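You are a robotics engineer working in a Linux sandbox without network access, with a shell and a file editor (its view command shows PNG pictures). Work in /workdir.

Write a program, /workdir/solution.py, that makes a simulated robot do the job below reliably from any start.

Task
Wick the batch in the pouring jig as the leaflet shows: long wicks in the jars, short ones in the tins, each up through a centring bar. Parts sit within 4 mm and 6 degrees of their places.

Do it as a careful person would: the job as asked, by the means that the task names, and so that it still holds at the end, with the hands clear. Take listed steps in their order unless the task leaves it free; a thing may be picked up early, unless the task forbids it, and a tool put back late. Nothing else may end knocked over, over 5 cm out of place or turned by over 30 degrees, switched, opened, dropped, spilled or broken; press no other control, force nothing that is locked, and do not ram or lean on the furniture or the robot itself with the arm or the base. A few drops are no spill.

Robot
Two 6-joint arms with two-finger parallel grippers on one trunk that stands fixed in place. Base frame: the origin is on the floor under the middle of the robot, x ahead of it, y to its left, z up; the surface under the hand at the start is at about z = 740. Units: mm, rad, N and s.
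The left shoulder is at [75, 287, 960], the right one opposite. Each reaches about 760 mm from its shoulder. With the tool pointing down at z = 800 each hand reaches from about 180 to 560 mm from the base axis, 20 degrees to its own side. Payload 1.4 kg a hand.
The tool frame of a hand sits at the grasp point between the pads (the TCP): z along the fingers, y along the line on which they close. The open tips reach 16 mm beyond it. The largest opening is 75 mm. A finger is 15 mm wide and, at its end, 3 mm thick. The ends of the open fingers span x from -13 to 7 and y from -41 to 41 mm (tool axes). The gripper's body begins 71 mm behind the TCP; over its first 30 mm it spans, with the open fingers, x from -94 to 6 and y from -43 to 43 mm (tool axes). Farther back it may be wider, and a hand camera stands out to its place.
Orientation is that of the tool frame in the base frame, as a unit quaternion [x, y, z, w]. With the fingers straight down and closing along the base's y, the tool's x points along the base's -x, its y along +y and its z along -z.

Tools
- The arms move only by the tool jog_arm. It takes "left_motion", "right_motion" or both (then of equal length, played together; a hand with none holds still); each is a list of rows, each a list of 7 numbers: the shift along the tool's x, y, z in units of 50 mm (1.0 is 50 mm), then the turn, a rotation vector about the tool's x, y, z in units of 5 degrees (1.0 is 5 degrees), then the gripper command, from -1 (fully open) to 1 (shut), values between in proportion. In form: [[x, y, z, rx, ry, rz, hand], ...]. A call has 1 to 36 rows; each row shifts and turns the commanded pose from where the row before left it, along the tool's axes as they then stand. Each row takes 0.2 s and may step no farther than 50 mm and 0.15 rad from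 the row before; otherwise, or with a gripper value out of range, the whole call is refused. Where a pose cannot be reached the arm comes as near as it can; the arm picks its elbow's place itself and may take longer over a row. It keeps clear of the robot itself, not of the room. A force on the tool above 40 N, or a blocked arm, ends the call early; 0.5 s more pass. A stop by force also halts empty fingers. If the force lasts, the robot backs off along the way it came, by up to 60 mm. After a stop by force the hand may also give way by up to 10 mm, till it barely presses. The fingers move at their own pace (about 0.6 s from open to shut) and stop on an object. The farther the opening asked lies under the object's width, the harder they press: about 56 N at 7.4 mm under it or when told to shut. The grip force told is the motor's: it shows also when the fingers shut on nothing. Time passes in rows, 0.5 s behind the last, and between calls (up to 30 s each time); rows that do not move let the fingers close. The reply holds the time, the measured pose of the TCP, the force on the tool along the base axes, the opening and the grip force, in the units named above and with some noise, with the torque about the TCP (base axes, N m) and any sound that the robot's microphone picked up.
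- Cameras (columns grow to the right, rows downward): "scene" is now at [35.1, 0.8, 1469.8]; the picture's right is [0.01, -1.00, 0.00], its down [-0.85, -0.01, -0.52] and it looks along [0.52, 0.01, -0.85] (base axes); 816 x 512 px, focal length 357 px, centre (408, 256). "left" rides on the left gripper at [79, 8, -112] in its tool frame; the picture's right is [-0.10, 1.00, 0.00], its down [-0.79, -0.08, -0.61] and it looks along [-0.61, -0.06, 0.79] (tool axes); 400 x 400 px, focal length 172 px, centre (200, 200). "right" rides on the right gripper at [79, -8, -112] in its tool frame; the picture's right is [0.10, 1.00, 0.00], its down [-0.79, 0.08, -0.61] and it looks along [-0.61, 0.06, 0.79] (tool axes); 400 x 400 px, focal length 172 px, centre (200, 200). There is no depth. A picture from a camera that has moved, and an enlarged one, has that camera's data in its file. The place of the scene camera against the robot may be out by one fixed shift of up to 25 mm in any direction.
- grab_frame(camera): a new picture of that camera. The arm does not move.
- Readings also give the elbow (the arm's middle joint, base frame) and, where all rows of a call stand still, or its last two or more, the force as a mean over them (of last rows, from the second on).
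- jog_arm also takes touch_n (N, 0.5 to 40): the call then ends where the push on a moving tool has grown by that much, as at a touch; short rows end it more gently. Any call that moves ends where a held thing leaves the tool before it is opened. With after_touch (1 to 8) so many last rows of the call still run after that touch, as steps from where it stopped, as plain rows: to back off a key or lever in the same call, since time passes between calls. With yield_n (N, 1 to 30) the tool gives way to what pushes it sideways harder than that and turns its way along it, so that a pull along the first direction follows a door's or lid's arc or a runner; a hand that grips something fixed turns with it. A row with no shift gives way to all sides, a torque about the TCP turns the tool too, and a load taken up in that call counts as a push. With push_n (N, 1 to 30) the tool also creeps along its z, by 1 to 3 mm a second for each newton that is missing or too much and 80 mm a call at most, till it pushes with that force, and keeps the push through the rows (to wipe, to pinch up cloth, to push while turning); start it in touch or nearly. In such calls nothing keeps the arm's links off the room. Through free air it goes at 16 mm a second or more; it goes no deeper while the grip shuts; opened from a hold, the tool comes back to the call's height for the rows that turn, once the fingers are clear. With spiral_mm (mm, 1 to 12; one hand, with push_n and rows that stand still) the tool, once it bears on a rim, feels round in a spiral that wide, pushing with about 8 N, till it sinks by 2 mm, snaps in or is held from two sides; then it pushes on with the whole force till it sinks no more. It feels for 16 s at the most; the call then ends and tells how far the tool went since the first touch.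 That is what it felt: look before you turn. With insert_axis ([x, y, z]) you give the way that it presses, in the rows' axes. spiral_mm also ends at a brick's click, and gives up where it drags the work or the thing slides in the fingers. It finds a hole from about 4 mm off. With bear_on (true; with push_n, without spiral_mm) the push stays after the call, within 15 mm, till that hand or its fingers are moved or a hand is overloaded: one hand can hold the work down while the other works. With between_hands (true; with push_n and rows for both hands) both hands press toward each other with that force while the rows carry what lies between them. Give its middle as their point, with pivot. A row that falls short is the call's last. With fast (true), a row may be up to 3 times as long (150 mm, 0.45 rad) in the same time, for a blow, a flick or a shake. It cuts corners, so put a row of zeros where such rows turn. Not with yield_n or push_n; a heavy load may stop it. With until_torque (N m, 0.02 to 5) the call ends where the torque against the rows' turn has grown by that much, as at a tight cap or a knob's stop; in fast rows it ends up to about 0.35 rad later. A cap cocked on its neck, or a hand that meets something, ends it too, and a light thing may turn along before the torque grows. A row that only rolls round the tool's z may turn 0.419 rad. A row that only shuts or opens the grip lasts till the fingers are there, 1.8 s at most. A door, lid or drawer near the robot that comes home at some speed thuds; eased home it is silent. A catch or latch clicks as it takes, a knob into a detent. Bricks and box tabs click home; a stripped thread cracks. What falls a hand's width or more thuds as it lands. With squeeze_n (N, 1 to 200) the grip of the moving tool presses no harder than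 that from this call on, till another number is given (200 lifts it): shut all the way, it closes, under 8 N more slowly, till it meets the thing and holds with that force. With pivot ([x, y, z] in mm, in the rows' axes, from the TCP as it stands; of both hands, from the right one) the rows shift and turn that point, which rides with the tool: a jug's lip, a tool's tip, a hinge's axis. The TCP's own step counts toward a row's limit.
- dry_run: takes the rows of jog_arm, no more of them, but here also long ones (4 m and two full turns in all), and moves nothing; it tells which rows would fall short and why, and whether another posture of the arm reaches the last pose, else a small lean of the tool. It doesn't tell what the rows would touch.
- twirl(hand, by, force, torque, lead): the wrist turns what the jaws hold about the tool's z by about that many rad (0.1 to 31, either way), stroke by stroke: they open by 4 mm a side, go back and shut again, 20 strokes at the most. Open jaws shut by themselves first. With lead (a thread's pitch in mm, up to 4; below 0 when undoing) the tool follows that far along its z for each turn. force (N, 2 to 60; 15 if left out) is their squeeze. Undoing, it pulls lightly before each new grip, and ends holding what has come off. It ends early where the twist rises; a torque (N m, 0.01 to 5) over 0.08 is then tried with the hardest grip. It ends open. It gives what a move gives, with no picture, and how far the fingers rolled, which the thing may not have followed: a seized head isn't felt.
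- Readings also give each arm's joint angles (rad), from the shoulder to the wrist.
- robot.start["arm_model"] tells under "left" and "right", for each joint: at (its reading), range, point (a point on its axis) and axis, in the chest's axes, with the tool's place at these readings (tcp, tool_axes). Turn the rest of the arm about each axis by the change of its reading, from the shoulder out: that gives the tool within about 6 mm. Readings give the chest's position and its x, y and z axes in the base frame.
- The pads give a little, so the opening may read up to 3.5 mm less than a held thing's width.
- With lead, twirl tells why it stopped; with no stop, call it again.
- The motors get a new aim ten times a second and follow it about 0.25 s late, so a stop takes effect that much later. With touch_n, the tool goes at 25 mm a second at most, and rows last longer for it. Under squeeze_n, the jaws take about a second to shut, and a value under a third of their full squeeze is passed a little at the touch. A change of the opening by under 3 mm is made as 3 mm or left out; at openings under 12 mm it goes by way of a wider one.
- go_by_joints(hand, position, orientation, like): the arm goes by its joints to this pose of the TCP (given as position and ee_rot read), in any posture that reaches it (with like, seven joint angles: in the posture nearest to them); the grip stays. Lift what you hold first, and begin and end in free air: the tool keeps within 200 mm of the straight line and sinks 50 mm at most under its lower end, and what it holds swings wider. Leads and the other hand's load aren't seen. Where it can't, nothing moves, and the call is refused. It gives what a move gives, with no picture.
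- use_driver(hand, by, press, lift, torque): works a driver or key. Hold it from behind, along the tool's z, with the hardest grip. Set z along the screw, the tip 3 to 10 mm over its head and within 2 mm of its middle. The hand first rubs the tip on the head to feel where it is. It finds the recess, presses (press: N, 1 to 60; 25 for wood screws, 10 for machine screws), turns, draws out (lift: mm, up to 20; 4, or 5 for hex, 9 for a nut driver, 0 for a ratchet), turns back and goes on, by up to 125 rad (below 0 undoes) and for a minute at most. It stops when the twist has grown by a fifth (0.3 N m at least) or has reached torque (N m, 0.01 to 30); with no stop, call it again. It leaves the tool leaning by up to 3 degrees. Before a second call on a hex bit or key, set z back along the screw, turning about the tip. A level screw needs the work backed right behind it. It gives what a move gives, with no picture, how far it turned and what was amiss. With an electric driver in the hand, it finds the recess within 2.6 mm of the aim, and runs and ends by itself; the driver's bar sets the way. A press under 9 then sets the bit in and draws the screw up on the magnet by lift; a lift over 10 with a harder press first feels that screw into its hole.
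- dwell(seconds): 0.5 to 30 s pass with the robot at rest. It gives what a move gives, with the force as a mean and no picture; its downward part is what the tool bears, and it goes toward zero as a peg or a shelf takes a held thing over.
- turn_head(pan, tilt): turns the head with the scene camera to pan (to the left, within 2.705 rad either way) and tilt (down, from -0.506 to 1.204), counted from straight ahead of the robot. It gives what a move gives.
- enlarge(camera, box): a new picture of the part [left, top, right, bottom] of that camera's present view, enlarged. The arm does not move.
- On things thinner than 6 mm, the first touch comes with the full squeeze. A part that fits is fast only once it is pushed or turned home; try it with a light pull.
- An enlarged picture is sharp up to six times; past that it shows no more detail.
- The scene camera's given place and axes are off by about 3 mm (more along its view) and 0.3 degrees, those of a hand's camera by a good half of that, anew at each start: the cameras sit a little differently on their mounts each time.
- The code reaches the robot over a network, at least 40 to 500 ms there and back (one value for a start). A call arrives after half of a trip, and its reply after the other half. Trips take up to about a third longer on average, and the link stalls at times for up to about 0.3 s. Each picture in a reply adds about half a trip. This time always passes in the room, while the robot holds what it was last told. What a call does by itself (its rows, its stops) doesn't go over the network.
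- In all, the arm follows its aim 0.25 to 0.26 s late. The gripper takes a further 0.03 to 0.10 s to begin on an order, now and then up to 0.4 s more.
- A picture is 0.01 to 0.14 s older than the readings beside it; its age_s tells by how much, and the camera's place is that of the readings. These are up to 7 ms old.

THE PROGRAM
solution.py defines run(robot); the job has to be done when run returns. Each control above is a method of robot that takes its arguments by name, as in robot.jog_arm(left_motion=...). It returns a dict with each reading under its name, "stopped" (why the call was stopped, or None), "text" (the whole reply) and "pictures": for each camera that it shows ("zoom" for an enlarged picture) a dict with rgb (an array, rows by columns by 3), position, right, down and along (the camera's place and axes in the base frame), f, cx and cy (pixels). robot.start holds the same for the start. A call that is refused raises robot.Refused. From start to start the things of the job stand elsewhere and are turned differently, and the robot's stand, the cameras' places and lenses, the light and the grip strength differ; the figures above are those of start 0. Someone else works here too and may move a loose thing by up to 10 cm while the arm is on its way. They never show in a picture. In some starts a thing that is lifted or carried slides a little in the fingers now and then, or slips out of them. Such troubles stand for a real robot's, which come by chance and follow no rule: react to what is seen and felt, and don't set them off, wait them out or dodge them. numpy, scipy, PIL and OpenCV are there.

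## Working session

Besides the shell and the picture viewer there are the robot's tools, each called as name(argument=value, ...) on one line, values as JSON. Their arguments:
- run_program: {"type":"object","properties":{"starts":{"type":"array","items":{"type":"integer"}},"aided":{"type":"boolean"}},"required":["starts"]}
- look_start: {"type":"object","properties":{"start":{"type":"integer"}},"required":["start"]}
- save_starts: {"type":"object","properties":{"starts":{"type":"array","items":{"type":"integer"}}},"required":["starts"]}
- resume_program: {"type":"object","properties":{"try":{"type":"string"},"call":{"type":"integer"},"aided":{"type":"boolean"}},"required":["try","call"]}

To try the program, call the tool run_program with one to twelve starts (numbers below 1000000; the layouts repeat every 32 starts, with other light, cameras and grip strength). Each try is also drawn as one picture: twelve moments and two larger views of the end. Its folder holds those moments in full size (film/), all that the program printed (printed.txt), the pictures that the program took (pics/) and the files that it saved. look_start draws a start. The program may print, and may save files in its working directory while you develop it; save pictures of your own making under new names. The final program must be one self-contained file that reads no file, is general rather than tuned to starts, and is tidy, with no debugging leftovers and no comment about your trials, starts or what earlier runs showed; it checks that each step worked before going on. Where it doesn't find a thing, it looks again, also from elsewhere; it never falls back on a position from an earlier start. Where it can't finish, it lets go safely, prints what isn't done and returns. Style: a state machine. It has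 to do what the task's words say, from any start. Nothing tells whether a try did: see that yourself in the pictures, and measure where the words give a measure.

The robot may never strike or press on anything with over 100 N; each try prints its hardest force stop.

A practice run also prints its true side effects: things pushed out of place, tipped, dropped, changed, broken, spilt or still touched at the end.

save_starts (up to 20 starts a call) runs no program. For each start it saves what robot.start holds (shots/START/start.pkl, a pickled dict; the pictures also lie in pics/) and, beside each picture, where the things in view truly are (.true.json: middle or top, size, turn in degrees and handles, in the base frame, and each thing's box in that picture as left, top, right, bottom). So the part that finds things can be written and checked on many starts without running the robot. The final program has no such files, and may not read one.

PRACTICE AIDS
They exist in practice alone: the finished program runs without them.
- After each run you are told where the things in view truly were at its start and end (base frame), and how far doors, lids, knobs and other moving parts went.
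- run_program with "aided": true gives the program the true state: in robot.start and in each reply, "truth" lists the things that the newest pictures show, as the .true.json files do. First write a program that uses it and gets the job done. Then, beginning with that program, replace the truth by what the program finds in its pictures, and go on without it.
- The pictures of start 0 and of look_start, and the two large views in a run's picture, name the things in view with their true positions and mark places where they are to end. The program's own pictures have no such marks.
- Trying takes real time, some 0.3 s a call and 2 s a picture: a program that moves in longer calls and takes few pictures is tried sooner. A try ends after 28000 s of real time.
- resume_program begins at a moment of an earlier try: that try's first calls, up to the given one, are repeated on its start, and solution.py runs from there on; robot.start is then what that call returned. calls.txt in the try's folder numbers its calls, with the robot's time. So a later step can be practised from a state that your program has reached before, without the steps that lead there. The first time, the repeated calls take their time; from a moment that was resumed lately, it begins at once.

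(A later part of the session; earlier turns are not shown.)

```bash
cd /workdir && cat src/40_arm.py src/50_plan.py
```

```text
# --------------------------------------------------------------------------------------
# The arms
# --------------------------------------------------------------------------------------

STRAIGHT_ELBOW = np.arctan2(60, 245)
JOINT_LOW = np.array([-2.583, -1.536, STRAIGHT_ELBOW + 0.12, -1.536, 0.035, -2.059])
JOINT_HIGH = np.array([3.019, 2.059, 3.054, 1.536, 3.107, 2.059])
PARKED = np.array([-1.1, 0.0, 1.6, 1.4, np.pi / 2, 0.0])
DOWN = np.diag([-1.0, 1.0, -1.0])
WIDEST = 75.0
FRICTION_LAG = np.array([[-3, -13, -15, -10, -6, -7], [7, 13, 8, 10, 7, 9]]) / 1000

# The plate that carries the arms overhangs the table's near edge, and so bars the way down to what is under it.
PLATE_FACES = faces(grid([0, PLATE_EDGE + 3], [-450, 450], [788, PLATE_TOP + 2]))
PLATE = np.vstack([grid([PLATE_EDGE], np.arange(-452, 453, 8), np.arange(PLATE_TOP, TABLE, -20)),
                   grid(np.arange(0, PLATE_EDGE, 8), [-452, 452], [810, PLATE_TOP]),
                   grid(np.arange(0, PLATE_EDGE, 16), np.arange(-448, 449, 16), [PLATE_TOP])])
SHOULDERS = (grid([60], [-300, 300], np.arange(PLATE_TOP, 1050, 15))[:, None] + 58 * compass(24)).reshape(-1, 3)


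def tool_pose(side, joints):
    """Where the joint readings put the tool; side is 1 for the left arm and -1 for the right."""
    axes = turn('z', -side * joints[0])
    point = np.array([60, 300 * side, 960]) + 20 * axes[:, 0]
    for angle, link in ((joints[1], (0, 0, 264)), (joints[2] - np.pi / 2, (245, 0, 60)),
                        (joints[3] - np.pi / 2, (0, 0, -74))):
        axes = axes @ turn('y', angle)
        point = point + axes @ link
    axes = axes @ turn('x', side * (joints[4] - np.pi / 2)) @ turn('z', side * joints[5])
    return frame(point + axes @ (-44, 0, -166.3), axes @ DOWN)


def tool_joints(side, pose):
    """The joint readings for a tool pose; None where it is out of reach."""
    wrist = carry(pose, (-44, 0, -166.3)) - (60, 300 * side, 960)
    bearing = np.arctan2(wrist[1], wrist[0])
    axes = turn('z', -bearing) @ pose[:3, :3] @ DOWN
    pitch, cant = np.arctan2(axes[0, 2], axes[2, 2]), -np.arcsin(np.clip(axes[1, 2], -1, 1))
    roll = heading(turn('x', -cant) @ turn('y', -pitch) @ axes)
    out, rise = np.hypot(*wrist[:2]) - 20 + 74 * np.sin(pitch), wrist[2] + 74 * np.cos(pitch)
    upper, fore = 264, np.hypot(245, 60)
    cosine = (out ** 2 + rise ** 2 - upper ** 2 - fore ** 2) / (2 * upper * fore)
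    if abs(cosine) > 1:
        return None
    bend = np.arccos(cosine)
    shoulder = np.arctan2(out, rise) - np.arctan2(fore * np.sin(bend), upper + fore * np.cos(bend))
    elbow = bend + STRAIGHT_ELBOW
    return np.array([-side * bearing, shoulder, elbow, pitch + np.pi - shoulder - elbow,
                     np.pi / 2 + side * cant, side * roll])


def leeway(joints):
    """How far the posture is from a joint's stop or a stretched elbow."""
    if joints is None:
        return -1.0
    spare_reach = 516 * (1 - np.cos((joints[2] - STRAIGHT_ELBOW) / 2))
    return min((joints - JOINT_LOW).min(), (JOINT_HIGH - joints).min(), (spare_reach - 5) / 130)


def hand_axes(azimuth, tilt):
    """Fingers that close level and lean from straight down toward the azimuth."""
    return turn('z', azimuth) @ turn('y', -tilt) @ DOWN


@functools.lru_cache(None)
def gripper_corners(opening):
    """Convex pieces of the gripper in the tool frame: two tips, two fingers, body, wrist, beam, camera."""
    def slab(z, back, thickness, side):
        return grid([back, 7.5], side * (opening / 2 + np.array([0, thickness])), [z])

    tip, finger = ((16, -5, 3), (-15, -32, 7)), ((-15, -32, 7), (-53, -96, 26), (-72, -96, 26))
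    pieces = [np.vstack([slab(*section, side) for section in piece]) for piece in (tip, finger) for side in (-1, 1)]
    wide = max(50, opening / 2 + 30)
    camera = grid([-15, 15], [-24, 24], [-28, 1]) @ turn('y', np.radians(-37.7)).T + (79, 0, -113)
    beam = np.vstack([grid([-14], [-8, 8], [-133, -117]), grid([87], [-16, 16], [-130, -114])])
    return pieces + [grid([-96, 10], [-wide, wide], [-105, -71]), grid([-92, 0], [-45, 45], [-220, -105]), beam, camera]


@functools.lru_cache(None)
def gripper_faces(opening):
    return [faces(corners) for corners in gripper_corners(opening)]


class Arm:
    """One arm, with what its camera has shown of how far it is from its readings."""

    # Errors: six of the joints, a step of the tool, a shift of the base, and a passing rest.
    ERROR_SIZES = np.r_[np.radians([1.8] * 6), 2, 2, 2, np.radians([2] * 3), 3, 15, 4,
                        1.3, 1.3, 1.3, np.radians([0.45] * 3)]

    def __init__(self, robot, name, plate):
        self.robot, self.name, self.side, self.plate = robot, name, 1 if name == 'left' else -1, plate
        self.errors, self.doubt = np.zeros(21), np.diag(self.ERROR_SIZES ** 2)
        self.lag, self.grip = FRICTION_LAG.copy(), -1.0
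        self.read(robot.start)
        self.aim, self.looked_from = None, self.joints
        self.given_mount = inverse(tool_pose(self.side, self.joints)) @ View([robot.start['pictures'][name]]).pose
        self.mount, self.view, self.cast = self.given_mount, None, None

    def read(self, reply):
        coarse = np.delete(reply[self.name + '_joint angles'], 2)
        fine = tool_joints(self.side, frame(reply[self.name + '_position'], tool_pose(self.side, coarse)[:3, :3]))
        self.joints = coarse if fine is None else fine
        self.opening = reply[self.name + '_opening']

    def pose_at(self, joints, errors=None):
        errors = self.errors if errors is None else errors
        pose = tool_pose(self.side, joints + errors[:6]) @ nudge(frame(), errors[6:12])
        return nudge(shifted(pose, errors[12:15]), errors[15:])

    def joints_for(self, pose):
        pose = shifted(nudge(pose, -self.errors[15:]), -self.base)
        joints = tool_joints(self.side, pose @ inverse(nudge(frame(), self.errors[6:12])))
        return None if joints is None else joints - self.errors[:6]

    def leeway(self, pose):
        return leeway(self.joints_for(pose))

    @property
    def pose(self):
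        return self.pose_at(self.joints)

    @property
    def base(self):
        return self.errors[12:15]

    @property
    def parked(self):
        return np.abs(self.joints - PARKED).max() < 0.1

    def within_reach(self, pose):
        """The pose, drawn toward the shoulder as far as the arm needs."""
        inward = unit((np.array([60, 300 * self.side, 0]) - pose[:3, 3]) * [1, 1, 0])
        for distance in (*range(10), *range(10, 200, 4)):
            joints = self.joints_for(shifted(pose, distance * inward))
            if joints is not None and joints[2] > STRAIGHT_ELBOW + 0.2:
                return shifted(pose, distance * inward)
        return pose

    # Moving

    def go_by_joints(self, joints):
        pose = tool_pose(self.side, joints)
        self.read(self.robot.go_by_joints(hand=self.name, position=pose[:3, 3].tolist(),
                                          orientation=Rotation.from_matrix(pose[:3, :3]).as_quat().tolist(),
                                          like=np.insert(joints, 2, 0).tolist()))
        self.aim = joints.copy()

    def renew_aim(self):
        """Give the joints' aim outright, since the sum of many rows can drift from it."""
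        with contextlib.suppress(self.robot.Refused):
            self.go_by_joints(self.aim)

    def jog(self, aims, **options):
        """Lead the joints' aim through these postures. False if the robot stopped on the way."""
        aims = np.clip(aims, JOINT_LOW + 0.002, JOINT_HIGH - 0.002)
        rows, last = [], tool_pose(self.side, self.joints if self.aim is None else self.aim)
        for aim in aims:
            goal = tool_pose(self.side, aim)
            step = step_between(last, goal)
            count = int(max(np.linalg.norm(step[:3]) / 48, np.linalg.norm(step[3:]) / 0.145)) + 1
            for _ in range(count):
                local = step.reshape(2, 3) @ last[:3, :3] / count
                rows.append([*(local[0] / 50).tolist(), *(local[1] / np.radians(5)).tolist(), self.grip])
                last = nudge(last, step / count)
        for first in range(0, len(rows), 36):
            reply = self.robot.jog_arm(**{self.name + '_motion': rows[first:first + 36]}, **options)
            self.read(reply)
            if reply['stopped']:
                self.aim = self.joints.copy()
                return False
        self.aim = aims[-1]
        return True

    def follow(self, poses, learn=True):
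        """Pass through these poses, leading each joint by what its friction holds it back."""
        aim, anchor, aims = self.aim, self.joints, []
        way, run = np.zeros(6, int), np.zeros(6)
        for pose in poses:
            joints = self.joints_for(self.within_reach(pose))
            if joints is None:
                return False
            moving, rising = np.abs(joints - anchor) > 0.002, (joints > anchor).astype(int)
            run = np.where(moving, np.abs(joints - anchor) + run * (rising == way), run)
            way, anchor = np.where(moving, rising, way), np.where(moving, joints, anchor)
            aim = np.where(run > 0, joints + self.lag[way, range(6)], aim)
            aims.append(aim)
        if not self.jog(aims + [aim]):
            return False
        if learn:
            surprise = np.clip(self.aim - self.joints - self.lag[way, range(6)], -0.008, 0.008)
            self.lag[way, range(6)] += 0.25 * surprise * (run > 0.02)
        return True

    def glide(self, goal, pace=12.0, learn=True):
        """Go straight to the goal, easing in, at about so many mm a row."""
        start = self.pose
        step = step_between(start, goal)
        count = int(1.5 * max(np.linalg.norm(step[:3]), 250 * np.linalg.norm(step[3:])) / pace) + 2
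        return self.follow([nudge(start, share * step) for share in eased(count)], learn)

    def miss(self, goal, point):
        return carry(goal, point) - carry(self.pose, point)

    def settle(self, goal, point, across, along=1.5):
        """Bring a point of the tool to where the goal has it, by feedback on the readings.

        The joints wander a little with each move, so less is asked from one attempt to the next.
        False if the point stays clearly farther off.
        """
        reachable = self.within_reach(goal)
        for attempt in range(12):
            if attempt % 4 == 0 and np.linalg.norm(step_between(self.pose, goal)[3:]) > np.radians(1.2):
                self.glide(goal)
            here, miss = carry(self.pose, point), self.miss(reachable, point)
            if np.hypot(*miss[:2]) < max(across, 0.3 + 0.15 * attempt) and abs(miss[2]) < max(along, 0.3 * attempt):
                break
            slopes = [carry(self.pose_at(self.joints + 1e-4 * axis), point) - here for axis in np.eye(6)[:3]]
            need = np.r_[np.linalg.solve(np.transpose(slopes) / 1e-4, miss), 0, 0, 0]
            need /= max(np.abs(need).max() / 0.05, 1)
            sign = np.where(need > 0, 1, -1)
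            lag = sign * self.lag[(sign + 1) // 2, range(6)]
            wound = np.clip(sign * (self.aim - self.joints), lag - 0.002, lag + 0.02)
            aim = np.where(np.abs(need) > 0.0012, self.joints + need + sign * wound, self.aim)
            if not self.jog([(self.aim + aim) / 2, aim, aim]):
                return False
        miss = self.miss(goal, point)
        return np.hypot(*miss[:2]) < across + 2 and abs(miss[2]) < along + 3

    def route(self, goal, height, pace):
        """Poses no lower than this height, from over the hand to over the goal."""
        tops = [raised(pose, height) for pose in (self.pose, goal)]
        start, end = (self.joints_for(self.within_reach(pose)) for pose in tops)
        if start is None or end is None:
            return []
        shares = np.linspace(0, 1, int(np.abs((end - start) * [560, 400, 400, 250, 250, 200]).max() / pace) + 2)
        poses = [self.pose_at(start + share * (end - start)) for share in shares]
        heights = tops[0][2, 3] + shares * (tops[1][2, 3] - tops[0][2, 3])
        return [shifted(pose, (z - pose[2, 3]) * UP) for pose, z in zip(poses, heights)]

    def travel(self, goal, height, pace):
        """Go up to this height and across, to stop over the goal."""
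        start, level = self.pose, self.route(goal, height, pace)
        rise = max(height - start[2, 3], 0)
        climb = [shifted(start, share * rise * UP) for share in eased(int(1.5 * rise / pace) + 1)]
        return bool(level) and self.follow(climb + level, learn=False)

    def set_opening(self, opening):
        """Give the opening for the moves to come."""
        self.grip = float(np.clip(1 - 2 * opening / WIDEST, -1, 1))

    def work_fingers(self, opening, squeeze=25.0):
        self.set_opening(opening)
        return self.jog([self.aim] * 2, squeeze_n=squeeze)

    # Looking

    def look(self, points):
        """A view from the hand, enlarged round these points."""
        picture = self.robot.grab_frame(camera=self.name)['pictures'][self.name]
        view = View([picture])
        joints = tool_joints(self.side, view.pose @ inverse(self.given_mount))
        self.joints = self.joints if joints is None else joints
        kept = np.exp(-np.linalg.norm(self.joints - self.looked_from) / 0.7)
        fade = np.r_[np.ones(15), np.full(6, kept)]
        self.errors, self.looked_from = fade * self.errors, self.joints
        self.doubt = np.outer(fade, fade) * self.doubt + np.diag((1 - fade ** 2) * self.ERROR_SIZES ** 2)
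        view.pose = self.pose @ self.mount
        pixels, size = view.project(np.asarray(points)), picture['rgb'].shape[0]
        half = np.clip(np.ptp(pixels, axis=0).max() / 2 + 14, size / 7, size / 3)
        middle = np.clip((pixels.min(0) + pixels.max(0)) / 2, half, size - half)
        zoom = self.robot.enlarge(camera=self.name, box=np.r_[middle - half, middle + half].tolist())
        self.view = View([picture, zoom['pictures']['zoom']])
        self.mount_view()
        self.cast = colour_cast(self.view) if self.cast is None else self.cast
        self.view.tone -= self.cast
        return self.view

    def mount_view(self):
        """Put the last view where the camera is believed to be, behind the gripper and the plate."""
        self.view.pose, self.view.screens = self.pose @ self.mount, []
        self.view.screen(frame(self.plate), PLATE_FACES)
        for planes in gripper_faces(round(self.opening))[:5]:
            self.view.screen(self.pose, planes - [0, 0, 0, 1.2])

    def centre_camera(self, view):
        """Find from the open fingers how the camera really sits on the gripper."""
        view.screens = []
        fingers, shifts = Thing(FINGERS, self.pose), np.arange(-5, 5.1, 1)
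        catch(view, fingers, [], grid(shifts, shifts, shifts, [0], [0], [0]), blur=1.0)
        fit(view, {fingers: spread(5, 5, 5, 0, 0, 0)}, reaches=(2, 1.5, 1.2))
        if match(view, fingers)[0] > 0.7:
            self.mount = inverse(fingers.pose) @ view.pose
        self.mount_view()

    def locate(self, view, landmarks, unsure=None, screens=()):
        """Learn from a view of the landmarks where the hand is; unsure things move to fit it."""
        start, unsure = self.pose, unsure or {}
        slopes = np.transpose([step_between(start, self.pose_at(self.joints, self.errors + 1e-3 * change))
                               for change in np.diag(self.ERROR_SIZES)]) / (1e-3 * self.ERROR_SIZES)
        doubt = slopes @ self.doubt @ slopes.T + spread(0.2, 0.2, 0.2, 0.08, 0.08, 0.08)
        fixed = {Thing(thing.kind, thing.pose): on_table(thing, 0 if thing.kind == JIG else 0.8)
                 for thing in landmarks if thing not in unsure and np.linalg.norm(thing.position - view.eye) < 520}
        everything = [*fixed, *unsure, *screens]
        marks = np.vstack([edges(view, thing, everything) for thing in fixed] + [np.zeros((0, 10))])
        if len(marks) > 60:
            count = 2500 if np.trace(doubt[:3, :3]) > 100 else 400
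            step = hunt([(view, marks[::len(marks) // 300 + 1])], start[:3, 3], 2 * doubt, count)
            view.pose = start @ inverse(nudge(start, step)) @ view.pose
        for thing in unsure:
            catch(view, thing, everything, level_steps(thing, 9))
        first = step_between(start, view.pose @ inverse(self.mount))
        step, left = fit(view, {**fixed, **unsure}, everything, doubt, start[:3, 3], first)
        shares = np.array([match(view, thing, everything) for thing in [*fixed, *unsure]] + [(0, 1)])
        if np.average(shares[:, 0], weights=shares[:, 1]) < 0.55:
            view.pose = start @ self.mount
            return False
        gain = self.doubt @ slopes.T @ np.linalg.inv(doubt)
        self.errors = self.errors + gain @ step
        self.doubt = self.doubt - gain @ (doubt - left) @ gain.T
        self.errors[15:] += step_between(self.pose, view.pose @ inverse(self.mount))
        return True


def eased(count):
    """Shares of a way, from after its start to its end, slow at both."""
    return (1 - np.cos(np.pi * np.arange(1, count + 1) / count)) / 2


# --------------------------------------------------------------------------------------
# Choosing grasps
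# --------------------------------------------------------------------------------------

TILTS = np.radians([-50, -44, -38, -32, -24, -12, 0, 8, 16, 24, 32, 38, 44, 50, 56, 64, 72])
LYING_TILTS = np.radians([-114, -90, -66, -50, -44, -38, 50, 56, 64, 90, 114, 132])
LOW_PINCH = 45.0
LEAST_GAP = -1.0
DETOUR = 6.0


@functools.lru_cache(None)
def skin(kind):
    """Points on the thing's surface."""
    top = HEIGHT[kind]
    if kind in VESSELS:
        return np.vstack([compass(36) * VESSEL_RADIUS + z * UP for z in np.linspace(0, top, int(top / 9))])
    if kind in WICKS:
        stem = [compass(3) * 3 + z * UP for z in np.linspace(0, top + 2, int(top / 6))]
        return np.vstack([compass(12) * DISC_RADIUS, *stem])
    (x, y), spacing = HALF[kind], 3.5
    points = grid(*(np.linspace(-half, half, int(2 * half / spacing)) for half in (x, y)), [top, top / 2, 0])
    rim = (np.abs(points[:, 0]) == x) | (np.abs(points[:, 1]) == y)
    points = points[rim | (points[:, 2] == top) & (np.arange(len(points)) % 7 == 0)]
    tabs = grid(np.arange(-12, 13, 4), np.r_[-225:-205:4, 209:226:4], [8])
    return np.vstack([points, tabs]) if kind == JIG else points


@functools.lru_cache(None)
def gripper_table(opening):
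    """The gripper's planes, evenly many to a piece, with more room asked for away from the tips."""
    pieces = [planes - [0, 0, 0, extra] for planes, extra in zip(gripper_faces(opening), (0, 0, 1, 1, 4, 4, 4, 4))]
    most = max(map(len, pieces))
    return np.float32([np.resize(planes, (most, 4)) for planes in pieces])


class Obstacles:
    """Points that the gripper and its load must keep off, and poses of it that have failed."""

    def __init__(self, things, others, failed=()):
        self.points = np.vstack([others, *(carry(thing.pose, skin(thing.kind)) for thing in things)])
        self.failed = failed

    def near(self, point, distance=215):
        return Obstacles([], self.points[np.hypot(*(self.points - point)[:, :2].T) < distance], self.failed)

    def failures(self, pose):
        steps = (step_between(failed, pose) for failed in self.failed)
        return sum(np.linalg.norm(step[:3]) < 15 and np.linalg.norm(step[3:]) < 0.35 for step in steps)

    def hide(self, eye, point):
        """Whether something stands in the line of sight to the point."""
        way, rays = unit(point - eye), self.points - eye
        along = np.clip(rays @ way, 0, np.linalg.norm(point - eye) - 25)
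        return bool(np.any(np.linalg.norm(rays - along[:, None] * way, axis=1) < 12))

    def gap(self, pose, opening, load=None):
        """About how near the gripper at this pose, with a load's planes, comes to anything."""
        corners = carry(pose, np.vstack(gripper_corners(opening)))
        over_table = corners[32:, 2].min() - TABLE - 5
        low = corners[:, 2].min() - (25 if load is None else 125)
        local = np.float32(carry(inverse(pose), self.points[self.points[:, 2] > low]))
        if not len(local):
            return over_table
        table = gripper_table(opening)
        apart = (table[..., :3] @ local.T + table[..., 3:]).max(1).min()
        if load is not None:
            apart = min(apart, (load[:, :3] @ local.T + load[:, 3:]).max(0).min())
        return min(apart, over_table)


Style = collections.namedtuple('Style', 'tilt by_ends slide')
Grasp = collections.namedtuple('Grasp', 'cost arm azimuth style opening gap')
Stopover = collections.namedtuple('Stopover', 'place grasps upright_grasps cost')


def tip_height(pose):
    return carry(pose, [[-5, 0, 16], [7.5, 0, 16]])[:, 2].min()


def grasp_pose(thing, azimuth, style):
    """The tool's pose for taking a thing: a bar low by its sides or ends, the others near the top.

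    The style's slide moves the grasp along a bar, or names a lower height on a wick's stem.
    """
    axes = hand_axes(azimuth, style.tilt)
    if thing.kind == BAR:
        rise = 2.5 + 8 * np.cos(style.tilt) + 7.5 * abs(np.sin(style.tilt))
        point = rise * UP - 8 * axes[:, 2] + style.slide * turn('z', azimuth)[:, 0]
    else:
        point = (style.slide or HEIGHT[thing.kind] - (13 if thing.kind == JAR else 10)) * UP
    pose = frame(thing.position, swing(UP, thing.pose[:3, 2])) @ frame(point, axes)
    return shifted(pose, max(TABLE - tip_height(pose), 0) * UP)


def hover_pose(thing, pose):
    """The pose straight above a grasp at which the fingertips are well over the thing."""
    top = TABLE + 2 * FOOT[thing.kind] if thing.toppled else thing.top[2]
    return shifted(pose, (top + 20 - tip_height(pose)) * UP)


def openings(kind, by_ends):
    """The openings with which the fingers can pass the thing, the preferred one first."""
    return (75,) if by_ends else (74, 65) if kind in VESSELS else (40, 29) if kind == BAR else (30, 18)


def holds(thing, seated):
    """The styles in which the thing may be held, each with what speaks against it and its azimuths.

    Tilts count from the thing's own axis, so one style can take it lying and put it down upright.
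    """
    if thing.toppled:
        for tilt in LYING_TILTS:
            style = Style(tilt, False, LOW_PINCH * (thing.kind in WICKS))
            yield style, ((abs(tilt) - np.pi / 2) / 0.45) ** 2, [thing.bearing + np.pi * (tilt < 0)]
        return
    all_round, along = np.radians(np.arange(-180, 180, 15)), heading(thing.pose) + np.array([0, np.pi])
    for tilt in TILTS:
        cost = (tilt / (0.22 if seated and thing.kind in WICKS else 0.3 if tilt < 0 else 0.45)) ** 2
        if thing.kind != BAR:
            yield Style(tilt, False, 0), cost, all_round
            if thing.kind in WICKS and tilt in LYING_TILTS and not seated:
                yield Style(tilt, False, LOW_PINCH), cost + 5, all_round
            continue
        cost += (max(tilt - 0.6, 0) / 0.1) ** 2 * seated
        for slide in (-3, -7):
            yield Style(tilt, True, slide), cost + 3 - slide, along + np.pi / 2
        for slide in (0,) if seated else (0, -22, 22):
            yield Style(tilt, False, slide), cost + abs(slide) / 22, along


def grasps(thing, arms, obstacles, seated=False):
    """The best grasp of the thing for each arm and style."""
    obstacles, best = obstacles.near(thing.position), {}
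    for arm, (style, drawback, azimuths) in itertools.product(arms, holds(thing, seated)):
        free, key, choices = [], (arm.name, style), openings(thing.kind, style.by_ends)
        for azimuth in azimuths:
            pose = grasp_pose(thing, azimuth, style)
            room = arm.leeway(pose)
            room = room if room < 0.05 else min(room, arm.leeway(hover_pose(thing, pose)) + 0.015)
            if room >= 0.05:
                cost = drawback + (max(0.25 - room, 0) / 0.1) ** 2 - 0.1 * room + 8 * obstacles.failures(pose)
                free.append((cost, azimuth, pose))
        for cost, azimuth, pose in sorted(free, key=lambda entry: entry[0]):
            for rank, opening in enumerate(choices[-1:] if seated and thing.kind == BAR else choices):
                if key in best and best[key].cost <= cost + 1.5 * rank:
                    break
                gap = obstacles.gap(pose, opening)
                total = cost + 1.5 * rank + (max(13 - gap, 0) / 3.5) ** 2 + (max(6 - gap, 0) / 1.2) ** 2
                total += 5 * (not seated and obstacles.hide(carry(pose, arm.mount[:3, 3]), thing.top))
                if gap >= LEAST_GAP and (key not in best or total < best[key].cost):
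                    best[key] = Grasp(total, arm, azimuth, style, opening, gap)
    return best


def least_cost(found):
    return min((grasp.cost for grasp in found.values()), default=np.inf)


def pair_up(takes, puts):
    """The cheapest way to take and put with one hold, as (cost, take, put)."""
    pairs = [(takes[key].cost + puts[key].cost, takes[key], puts[key]) for key in takes if key in puts]
    return min(pairs, key=lambda pair: pair[0], default=(np.inf, None, None))


def free_spots(cloth, obstacles, count):
    """Places on the table with room all round, best near the middle of both arms' reach."""
    cloth = cloth[(cloth[:, 0] > 240) & (np.hypot(cloth[:, 0] - 60, np.abs(cloth[:, 1]) - 300) < 560)]
    room = cKDTree(obstacles.points[:, :2]).query(cloth[:, :2])[0]
    merit = np.minimum(room, 70) - 0.12 * np.hypot(cloth[:, 0] - 330, cloth[:, 1])
    spots = []
    for k in np.argsort(-merit):
        if room[k] > 28 and len(spots) < count and all(np.linalg.norm(cloth[k] - spot) > 45 for spot in spots):
            spots.append(cloth[k])
    return spots


def stopovers(part, cloth, arms, obstacles):
    """Free places for a part to be set down on its way; a toppled one may first be laid another way round."""
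    def has_room(place):
        return nearest.query(carry(place.pose, skin(place.kind))[:, :2])[0].min() > 12

    nearest = cKDTree(obstacles.points[:, :2])
    for spot in free_spots(cloth, obstacles, 16):
        yaws = np.radians(np.arange(-90, 90, 30)) if part.kind == BAR else [0.0]
        for place in filter(has_room, (standing(part.kind, spot, yaw) for yaw in yaws)):
            upright = grasps(place, arms, obstacles)
            yield Stopover(place, upright, upright, DETOUR)
            bearings = np.radians(np.arange(0, 360, 45)) if part.toppled else []
            for laid in filter(has_room, (lying(part.kind, spot, bearing) for bearing in bearings)):
                there = grasps(laid, arms, obstacles)
                yield Stopover(laid, there, upright, 2 * DETOUR + pair_up(there, upright)[0])
```

```bash
cd /workdir && cat harness.py inject.py ed.py build.sh; cat t59.py t64.py; cat dev.py
```

```text
# ---------------- development harness ----------------
import pickle as _pk, time as _time, traceback as _tb, os as _os, sys as _sys, io as _io, signal as _sig, faulthandler as _fh, builtins as _bi
np.set_printoptions(precision=1, suppress=True, linewidth=220)
_U = np.r_[1, 1, 1, 57.3, 57.3, 57.3]
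_NAME = {'amber jar': JAR, 'low tin': TIN, 'long wick': LONG_WICK, 'short wick': SHORT_WICK, 'centring bar': BAR}
class _G: said = collections.Counter(); n = 0; truth = None; t = 0; job = None; view = None; hook = None; force = None; snaps = []; big = {}; t0 = 0; loc = ''; log = None
class _Dog(BaseException): pass
def _say(*a):
    s = ' '.join(str(x) for x in a)
    if _G.log: _G.log.write(s + '\n'); _G.log.flush()
    else: _bi.print(s)
def print(*a):
    _say('>>> #%d' % _G.n, *a)
    s = ' '.join(map(str, a)); _G.said[s[:14]] += 1
    if _G.log and _G.said[s[:14]] <= (1 if s.startswith('Not done') else 5): _bi.print('#%d' % _G.n, s[-400:], flush=True)
def _bite(*a): raise _Dog('watchdog')
def _arm_dog(on):
    try: _sig.setitimer(_sig.ITIMER_PROF, 100 if on else 0)
    except Exception: pass
    try: _fh.dump_traceback_later(300, exit=True, file=_sys.__stderr__) if on else _fh.cancel_dump_traceback_later()
    except Exception: pass
class _Recorder:
    def __init__(s, robot): s._r, s.start, s.Refused, s.log = robot, robot.start, robot.Refused, []
    def __getattr__(s, name):
        def call(**kw):
            _G.n += 1
            if _G.n > 2200 or _time.time() - _G.t0 > 2700: raise _Dog('too long')
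            _arm_dog(False)
            try: r = getattr(s._r, name)(**kw)
            except s.Refused as e:
                s.log.append((name, kw, str(e))); print('REFUSED', name, e); raise
            finally: _arm_dog(True)
            d = dict(r); d['pictures'] = {k: {a: (cv2.imencode('.png', b, [16, 1])[1] if a == 'rgb' else b) for a, b in p.items()} for k, p in (r.get('pictures') or {}).items()}
            s.log.append((name, kw, d))
            if r.get('truth'): _G.truth = r['truth']
            _G.t = r.get('t', _G.t)
            if 'left_force' in r: _G.force = r
            if r.get('stopped'): print('STOPPED', r['stopped'])
            extra = [l for l in r['text'].split('\n') if name == 'jog_arm' and not l.startswith(('t:', 'left', 'right', 'chest', 'head', 'truth'))]
            if extra: _say('TEXT', extra)
            return r
        return call
class _Snap(_pk.Pickler):
    def persistent_id(s, o):
        if isinstance(o, _Recorder): return 'robot'
        if isinstance(o, View): return 'view'
        if isinstance(o, np.ndarray) and o.size > 1000: _G.big[id(o)] = o; return ('big', id(o))
        if isinstance(o, type) and o.__name__ in ('Thing', 'Arm', 'Grasp', 'Job', 'State', 'Style', 'Stopover'): return ('class', o.__name__)
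def _snap(what):
    try: f = _io.BytesIO(); _Snap(f).dump(_G.job); _G.snaps.append((_G.n, what, f.getvalue()))
    except Exception as e: _G.snaps.append((_G.n, what, repr(e)))
def _true(part):
    """truth of the part relative to the believed pose (world shifted onto the true jig)"""
    if not _G.truth or _G.job.jig is None: return ''
    j = _G.job.jig.position; M = frame([385 + 50 * round((j[0] - 385) / 50), 20 + 50 * round((j[1] - 20) / 50), 740]) @ inverse(_G.job.jig.pose)
    c = carry(M, (part.position + part.top) / 2); L = [t for t in _G.truth if _NAME.get(t['name']) == part.kind]
    if not L: return 'true: unseen'
    t = min(L, key=lambda t: np.linalg.norm(c - t['centre']))
    return 'true-est %s tilt %s/%.1f' % (t['centre'] - c, t['tilt'], np.degrees(lean(part.pose))) + (' yaw %.1f' % np.degrees(wrap(np.radians(t['yaw']) - heading(M @ part.pose), np.pi)) if part.kind == BAR else '')
def _wrap(cls, name, after):
    f = getattr(cls, name, None)
    if f is None: return
    def g(self, *a, **k):
        p0 = self.pose if cls is Arm else None; n0 = _G.n
        if cls is Job: _snap(name)
        r = f(self, *a, **k)
        try: after(self, r, p0, n0, *a, **k)
        except Exception: _say('log error', _tb.format_exc())
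        return r
    setattr(cls, name, g)
def _seen(what):
    def f(job, r, p0, n0, *a, **k):
        p = job.part; v = _G.view; s = sighting(v, p, job.things)
        x = ''
        if what == 'load': x = 'hold %s axis %s open %.1f' % (job.hold[:3, 3], job.hold[:3, 2] * 57.3, job.arm.opening) + ' fits %.2f/%.2f' % getattr(p, 'fits', (0, 0))
        if what == 'check': x = 'off %s top %s' % (step_between(job.target.pose, p.pose) * _U, p.top - job.target.top) + ' fits %.2f/%.2f' % getattr(p, 'fits', (0, 0)) 
        _say('  #%d %s %s s=%s loc %s | %s %s' % (_G.n, what, getattr(r, 'name', r), s and round(s, 2), _G.loc, x, _true(p)))
        if _G.hook: _G.hook(what, job, v)
    return f
def _loc(arm, r, p0, n0, view, *a, **k):
    _G.view = view; _G.loc = step_between(p0, arm.pose) * _U if r else 'FAILED'
    if not _G.job.calibrated: _say('  #%d cal' % _G.n, arm.name, _G.loc)
_wrap(Arm, 'locate', _loc)
_wrap(Arm, 'settle', lambda arm, r, p0, n0, goal, point, *a, **k: _say('  #%d settle %s n=%d from %s to %s' % (_G.n, r, _G.n - n0, carry(p0, point) - carry(goal, point), step_between(goal @ frame(point), arm.pose @ frame(point)) * _U)))
_wrap(Arm, 'glide', lambda arm, r, p0, n0, goal, *a, **k: _G.job.hold is not None and 'learn' in k and _say('  #%d glide %s F %s' % (_G.n, step_between(goal @ frame(_G.job.hold[:3, 3]), arm.pose @ frame(_G.job.hold[:3, 3])) * _U, np.array(_G.force[arm.name + '_force']))))
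_wrap(Job, 'watch_part', _seen('part')); _wrap(Job, 'watch_load', _seen('load')); _wrap(Job, 'watch_placed', _seen('check'))
_wrap(Job, 'survey', lambda job, r, *a: _say('#%d SURVEY' % _G.n, dict(collections.Counter(t.kind for t in job.loose)), [len(s) for s in job.stacks]))
_wrap(Job, 'search', lambda job, r, *a: r is State.SEARCH and _say('#%d SEARCH' % _G.n, _G.view.eye, _G.loc, dict(collections.Counter(t.kind for t in job.loose)), job.doubt.sum()))
def _chosen(job, r, *a):
    if r is State.APPROACH:
        t, p = job.take, job.put
        _say('#%d t=%.0f CHOOSE %s at %s -> %s %s tilt %.0f az %.0f/%.0f%s open %d gap %.0f/%.0f' % (_G.n, _G.t, job.part.kind, job.part.position[:2], job.pocket if job.pocket is not None else job.target.position, t.arm.name, np.degrees(t.style.tilt), np.degrees(wrap(t.azimuth)), np.degrees(wrap(p.azimuth)), ' ENDS' * t.style.by_ends + ' SLIDE' * (t.style.slide != 0), t.opening, t.gap, p.gap))
_wrap(Job, 'choose', _chosen)
_wrap(Job, 'threaded', lambda job, r, *a: job.wick and _say('  threaded', r, job.tip_note))
_wrap(Job, 'examine', lambda job, r, *a: [_say('#%d TOPPLED' % _G.n, p.kind, p.middle, np.degrees(p.bearing), _true(p)) for p in job.loose if p.toppled])
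_wrap(Job, 'thread', lambda job, r, *a: job.wick and _say('  tip', getattr(job, 'tip_note', ''), _true(job.wick)))
for _n in ('approach', 'grasp', 'carry', 'check', 'set_down', 'finish', 'calibrate', 'examine', 'review'): _wrap(Job, _n, lambda *a, **k: None)
def run(robot):
    rec = _Recorder(robot); _G.n = 0; _G.t0 = _time.time(); _G.snaps = []; _G.said.clear(); replay = getattr(robot, 'replay', False) is True
    if not replay: _G.log = open('log.txt', 'w')
    try: _sig.signal(_sig.SIGPROF, _bite)
    except Exception as e: print('no signal watchdog', e)
    try:
        _arm_dog(True)
        _G.job = Job(rec); _G.job.run()
    except (Exception, _Dog): print(_tb.format_exc())
    finally:
        _arm_dog(False)
        print('END t=%.0f real %.0f cpu %.0f' % (_G.t, _time.time() - _G.t0, _time.process_time()))
        if not replay: _pk.dump((robot.start, rec.log, _G.snaps, _G.big), open('rec.pkl', 'wb')); _G.log.close()

# ---------------- development only: staged mishaps, to exercise the recoveries ----------------
class _I: plan = None; rng = None
def _plan(job):
    if _I.plan is None:
        seed = int(abs(job.robot.start['left_position'][0]) * 10 + abs(job.robot.start['right_position'][1]) * 1000)
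        _I.rng = np.random.default_rng(seed); r = _I.rng
        _I.plan = dict(topple={JAR: int(r.integers(3))}, aside={(SHORT_WICK, LONG_WICK)[r.integers(2)]: int(r.integers(2))})
        extra = (None, None, TIN, SHORT_WICK, LONG_WICK)[r.integers(5)]
        if extra: _I.plan['topple'][extra] = int(r.integers(2))
        print('PLAN', _I.plan)
    return _I.plan
def _due(job, what):
    p = _plan(job)[what]; k = job.part.kind
    if k not in p: return False
    p[k] -= 1
    return p[k] == -1
_carry0, _set0 = Job.carry, Job.set_down
def _carry(job):
    if job.tries == 0 and not job.part.toppled and _due(job, 'topple'):
        arm, part = job.arm, job.part; up = shifted(arm.pose, 25 * UP); obs = job.obstacles(); ways = []
        angle = np.radians({JAR: 60, TIN: 80}.get(part.kind, 60)); load = faces(carry(job.hold, skin(part.kind)))
        for axis in compass(12):
            for lift in (0, 25, 50):
                g = nudge(shifted(up, lift * UP), np.r_[0, 0, 0, angle * axis])
                if arm.leeway(g) > 0.05 and arm.leeway(nudge(up, np.r_[0, 0, 0, angle / 2 * axis])) > 0.05:
                    gap = min(obs.gap(nudge(shifted(up, lift * UP), np.r_[0, 0, 0, s * angle * axis]), 75, load) for s in (0.5, 1))
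                    if gap > 4: ways.append((min(gap, 25) - lift / 2 + 5 * _I.rng.random(), lift, g))
        if ways:
            _, lift, g = max(ways, key=lambda w: w[0]); top = shifted(up, lift * UP)
            arm.glide(top, 10); arm.glide(g, 20); arm.work_fingers(job.take.opening); arm.glide(shifted(g, 50 * UP), 20); arm.glide(shifted(top, 50 * UP), 20)
            print('STAGED drop', part.kind, lift)
            return job.setback('staged')
        _I.plan['topple'][part.kind] = 0
    return _carry0(job)
def _set(job):
    global SEAT_AIMS
    if job.pocket is not None and _due(job, 'aside'):
        keep = SEAT_AIMS; SEAT_AIMS = keep + 6.0 * compass(12)[_I.rng.integers(12)]; print('STAGED aside', job.part.kind)
        try: return _set0(job)
        finally: SEAT_AIMS = keep
    return _set0(job)
Job.carry, Job.set_down = _carry, _set
V='src/20_vision.py'; G='src/10_geometry.py'; F='src/30_find.py'; A='src/40_arm.py'; P='src/50_plan.py'; J='src/60_job.py'; H='harness.py'
def sub(f,a,b,n=1):
    s=open(f).read(); assert s.count(a)>=1,(f,a); open(f,'w').write(s.replace(a,b) if n==0 else s.replace(a,b,n))
def between(f,a,b,new):
    """replace from the start of a up to (not including) b"""
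    s=open(f).read(); i=s.index(a); j=s.index(b,i+1) if b else len(s); open(f,'w').write(s[:i]+new+s[j:])
#!/bin/bash
# build.sh            -> core.py (module for offline use)
# build.sh clean      -> also solution.py = core.py
# build.sh FILE...    -> also solution.py = core.py + FILEs
cd /workdir; cat src/[0-9]*.py > core.py
if [ "$1" = clean ]; then cp core.py solution.py; elif [ -n "$1" ]; then cat core.py "$@" > solution.py; fi
# two-view wick fits: check views + the later bar-carrying view of the same wick
from dev import *
import re, multiprocessing as mp
def one(d):
    run=os.path.basename(d); rec=record(run); out=[]; V={}
    S=rec[2]
    for i,(n,w,_) in enumerate(S):
        if w=='watch_placed':
            job,R,_=snapshot(rec,n,w)
            if job.part.kind in WICKS and job.pocket is not None:
                p=job.part; p.pose=job.target.pose; v=job.arm.look(carry(p.pose,skin(p.kind))); job.arm.locate(v,job.things,screens=[p])
                if job.pocket in V and n-V[job.pocket][-1][0]>6: V[job.pocket]=[]
                V.setdefault(job.pocket,[]).append((n,v,job.things,job.target,truth(rec,n+2),job.jig))
        if w=='watch_load' and i+1<len(S) and S[i+1][1]=='watch_load' and False: pass
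        if w=='thread':
            job,R,_=snapshot(rec,n,w)
            if job.pocket in V:
                job,R,_=snapshot(rec,n-2,'watch_load'); job.watch_load(job.target); v=job.arm.view
                v.screen(job.part.pose,solid(BAR)-[0,0,0,1])
                L=V.pop(job.pocket); views=[l[1] for l in L]+[v]; n0,_,things,target,T,jig=L[0]
                j=jig.position; M=frame([385+50*round((j[0]-385)/50),20+50*round((j[1]-20)/50),740])@inverse(jig.pose)
                for sub in ([views[:k] for k in range(2,len(views)+1)]):
                    az=[np.arctan2(*(x.eye-target.position)[1::-1]) for x in sub]
                    w_=Thing(target.kind,target.pose); t0=time.time(); r=pin_down(sub,w_,things); dt=time.time()-t0
                    c=carry(M,w_.middle); t=min([t for t in T if NAME.get(t['name'])==w_.kind] or [dict(centre=c*0,tilt=-1)],key=lambda t:np.linalg.norm(c-t['centre']))
                    sh=[stem_share(x,w_,things,12,HEIGHT[w_.kind]-3) for x in sub]
                    out.append((run,n0+2,w_.kind,len(sub),np.degrees(wrap(np.array(az[1:])-az[0])).round(),r,np.array([-1 if s is None else s for s in sh]),round(np.degrees(lean(w_.pose)),1),t['tilt'],(w_.position-target.position)[:2],(t['centre']-c)[:2],round(dt,2)))
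    return out
if __name__=='__main__':
    D=[d for d in sorted(sum((glob.glob(a) for a in sys.argv[1:]),[])) if os.path.exists(d+'/rec.pkl')]
    A=sum(mp.Pool(2).map(one,D,1),[]); pickle.dump(A,open('t59.pkl','wb')); print(len(A))
    for a in A:
        if len(D)<4 or np.abs(np.sin(np.radians(a[4]))).max()>0.45 and (not a[5] or a[7]>3 or a[8]>1 or np.hypot(*a[9])>2.5): print(*a)
    G=[a for a in A if a[8]<=1 and np.abs(np.sin(np.radians(a[4]))).max()>0.5]
    print(len(G),'lean',np.percentile([a[7] for a in G],[50,90,97,100]),'foot',np.percentile([np.hypot(*a[9]) for a in G],[50,90,97,100]),'min share',np.percentile([a[6].min() for a in G],[0,3,10,50]))
from dev import *
import multiprocessing as mp
def views_of(rec,n0):
    V=[]
    for n,w,_ in rec[2]:
        if w=='watch_placed' and n+2>=n0 and (not V or n-last<=3) and len(V)<4:
            job,R,_=snapshot(rec,n,w); p=job.part; p.pose=job.target.pose; v=job.arm.look(carry(p.pose,skin(p.kind))); job.arm.locate(v,job.things,screens=[p]); V.append(v); last=n; J=job
    return J,V,last+2
def one(a):
    run,n=a.split(':')[:2]; rec=record(run); job,V,last=views_of(rec,int(n)); seat=job.target; things=job.things
    if a.count(':')==2: things=things+[job.part]; seat=job.seat(SHORT_WICK if job.part.kind==TIN else LONG_WICK,job.pocket) if a[-1]=='w' else job.seat(JAR,job.pocket+1)
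    t0=time.process_time(); p=find_askew(V,seat,things); dt=time.process_time()-t0
    if p is None: print(a,len(V),'None',round(dt,1)); return [label(crop(v,things,seat,70,300,marks=False),a) for v in V]+[np.zeros((300,300,3),np.uint8)]*(4-len(V))
    j=job.jig.position; M=frame([385+50*round((j[0]-385)/50),20+50*round((j[1]-20)/50),740])@inverse(job.jig.pose); c=carry(M,p.middle)
    t=min([t for t in truth(rec,last) if NAME.get(t['name'])==p.kind],key=lambda t:np.linalg.norm(c-t['centre']))
    print(a,len(V),p.kind,'lean %.1f true %s'%(np.degrees(lean(p.pose)),t['tilt']),'err',t['centre']-c,np.array([match(v,p,things)[0] for v in V]),round(dt,1))
    return [label(crop(v,things+[p],p,70,300),a) for v in V]+[np.zeros((300,300,3),np.uint8)]*(4-len(V))
if __name__=='__main__':
    ims=sum(mp.Pool(2).map(one,sys.argv[1:],1),[]); save('v/m.png',ims[:16],4)
from core import *
import json,glob,pickle,time,sys,os
from PIL import Image
np.set_printoptions(precision=2,suppress=True,linewidth=200)
NAME={'amber jar':JAR,'low tin':TIN,'long wick':LONG_WICK,'short wick':SHORT_WICK,'centring bar':BAR}
def loadpic(f):
    f=f[:-4] if f.endswith('.png') else f
    p=json.load(open(f+'.json'))
    for k in ('position','right','down','along'): p[k]=np.array(p[k])
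    p['rgb']=np.array(Image.open(f+'.png').convert('RGB')); return p
def rgb(v): return np.clip(np.exp(v.tone)-12,0,255).astype(np.uint8)
def overlay(v,things,scale=1,im=None,col=(0,255,0)):
    if im is None: im=cv2.resize(rgb(v),None,fx=scale,fy=scale,interpolation=cv2.INTER_CUBIC)
    for t in things:
        for u in v.project(edges(v,t,things)[:,:3])*scale: cv2.circle(im,(int(u[0]),int(u[1])),1,col,-1)
    return im
def crop(v,things,t,half=60,size=400,marks=True):
    c=(t.position+t.top)/2;u=v.project(c);h=half*v.f/v.depth(c);s=size/(2*h)
    A=np.array([[s,0,-s*(u[0]-h-.5)-.5],[0,s,-s*(u[1]-h-.5)-.5]]);im=cv2.warpAffine(rgb(v),A,(size,size),flags=cv2.INTER_CUBIC)
    if marks:
        for th in things:
            for w in (v.project(edges(v,th,things)[:,:3])-u+h)*s:
                if 0<=w[0]<size and 0<=w[1]<size: im[int(w[1]),int(w[0])]=(0,255,0) if th is t else (255,0,255);im[max(int(w[1])-1,0),int(w[0])]=im[int(w[1]),int(w[0])]
    return im
def label(im,s): cv2.putText(im,str(s),(3,14),cv2.FONT_HERSHEY_SIMPLEX,.45,(255,255,255),1);return im
def save(f,ims,cols):
    h=max(i.shape[0] for i in ims);w=max(i.shape[1] for i in ims);cols=min(cols,len(ims))
    W=np.zeros((h*((len(ims)+cols-1)//cols),w*cols,3),np.uint8)
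    for k,i in enumerate(ims): W[k//cols*h:k//cols*h+i.shape[0],k%cols*w:k%cols*w+i.shape[1]]=i
    Image.fromarray(W).save(f)
def truth007(s):
    T={}
    for L in json.load(open(f'runs/007_start{s}/truth.json')):
        for t in L or []: T[(t['name'],tuple(t['centre']))]=t
    return [standing(NAME[t['name']],t['centre'],np.radians(t['yaw'])) for t in T.values() if t['name'] in NAME]
def head007(s): return View([loadpic(f) for f in sorted(glob.glob(f'runs/007_start{s}/pics/*_zoom.png'))])

import io, core as _core
class Refused(Exception): pass
class Replay:
    replay=True; Refused=Refused
    def __init__(s,rec,n=0): s.start,s.log,s.n=rec[0],rec[1],n
    def __getattr__(s,name):
        def call(**kw):
            nm,k,r=s.log[s.n]; assert nm==name,(s.n,nm,name); s.n+=1
            if isinstance(r,str): raise Refused(r)
            return reply(r)
        return call
def reply(r):
    d=dict(r); d['pictures']={k:{a:(cv2.imdecode(b,1) if a=='rgb' else b) for a,b in p.items()} for k,p in r['pictures'].items()}; return d
def record(run): return pickle.load(open(f'runs/{run}/rec.pkl','rb'))
def snapshot(rec,n,what=None):
    """the job as it was on entering the first snapshot at or after call n"""
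    n,w,b=next(s for s in rec[2] if s[0]>=n and (what is None or s[1]==what)); R=Replay(rec,n)
    class U(pickle.Unpickler):
        def persistent_load(s,p): return R if p=='robot' else None if p=='view' else rec[3][p[1]] if p[0]=='big' else getattr(_core,p[1])
    job=U(io.BytesIO(b)).load(); return job,R,w
def pic(rec,n,scale=1):
    """picture of call number n (1-based)"""
    while isinstance(rec[1][n-1][2],str) or not rec[1][n-1][2]['pictures']: n-=1
    im=next(iter(reply(rec[1][n-1][2])['pictures'].values()))['rgb']
    return label(cv2.resize(im,None,fx=scale,fy=scale,interpolation=cv2.INTER_CUBIC),n)
def truth(rec,n):
    return next(r['truth'] for _,_,r in rec[1][:n][::-1] if not isinstance(r,str) and r.get('truth'))
def head(rec,n):
    """(job, head view) of the first survey at or after call n"""
    job,R,_=snapshot(rec,n,'survey'); k=R.n
    while not (rec[1][k][0]=='enlarge' and rec[1][k][1]['camera']=='scene'): k+=1
    v=View([reply(l[2])['pictures']['zoom'] for l in rec[1][k:k+6]]); v.pose=job.head_fix@v.pose
    v.screen(frame(job.plate),PLATE_FACES); v.tone-=colour_cast(v); return job,v
def hand(rec,n):
    """(job, hand view) of the search state at or after call n, located"""
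    job,R,_=snapshot(rec,n,'search'); k=R.n
    while rec[1][k][0]!='grab_frame': k+=1
    arm=next(a for a in job.arms if a.name==rec[1][k][1]['camera']); arm.read(next(l[2] for l in rec[1][:k][::-1] if l[0] in('jog_arm','go_by_joints'))); R.n=k
    v=arm.look(job.jig.position[None]); arm.locate(v,job.things); return job,v
_snapshot=snapshot
def snapshot(rec,n,what=None):
    job,R,w=_snapshot(rec,n,what)
    if 'arm' not in job.__dict__: job.arm=job.take.arm if job.take else None; job.searches=0; job.unreviewed=list(range(5))
    return job,R,w
_snapshot2=snapshot
def snapshot(rec,n,what=None):
    job,R,w=_snapshot2(rec,n,what)
    if 'plate' not in job.__dict__:
        job.plate=np.zeros(3)
        try: job.plate[0]=_snapshot(rec,0,'calibrate')[0].arms[0].base[0]
        except StopIteration: pass
        for a in job.arms: a.plate=job.plate
    return job,R,w
```

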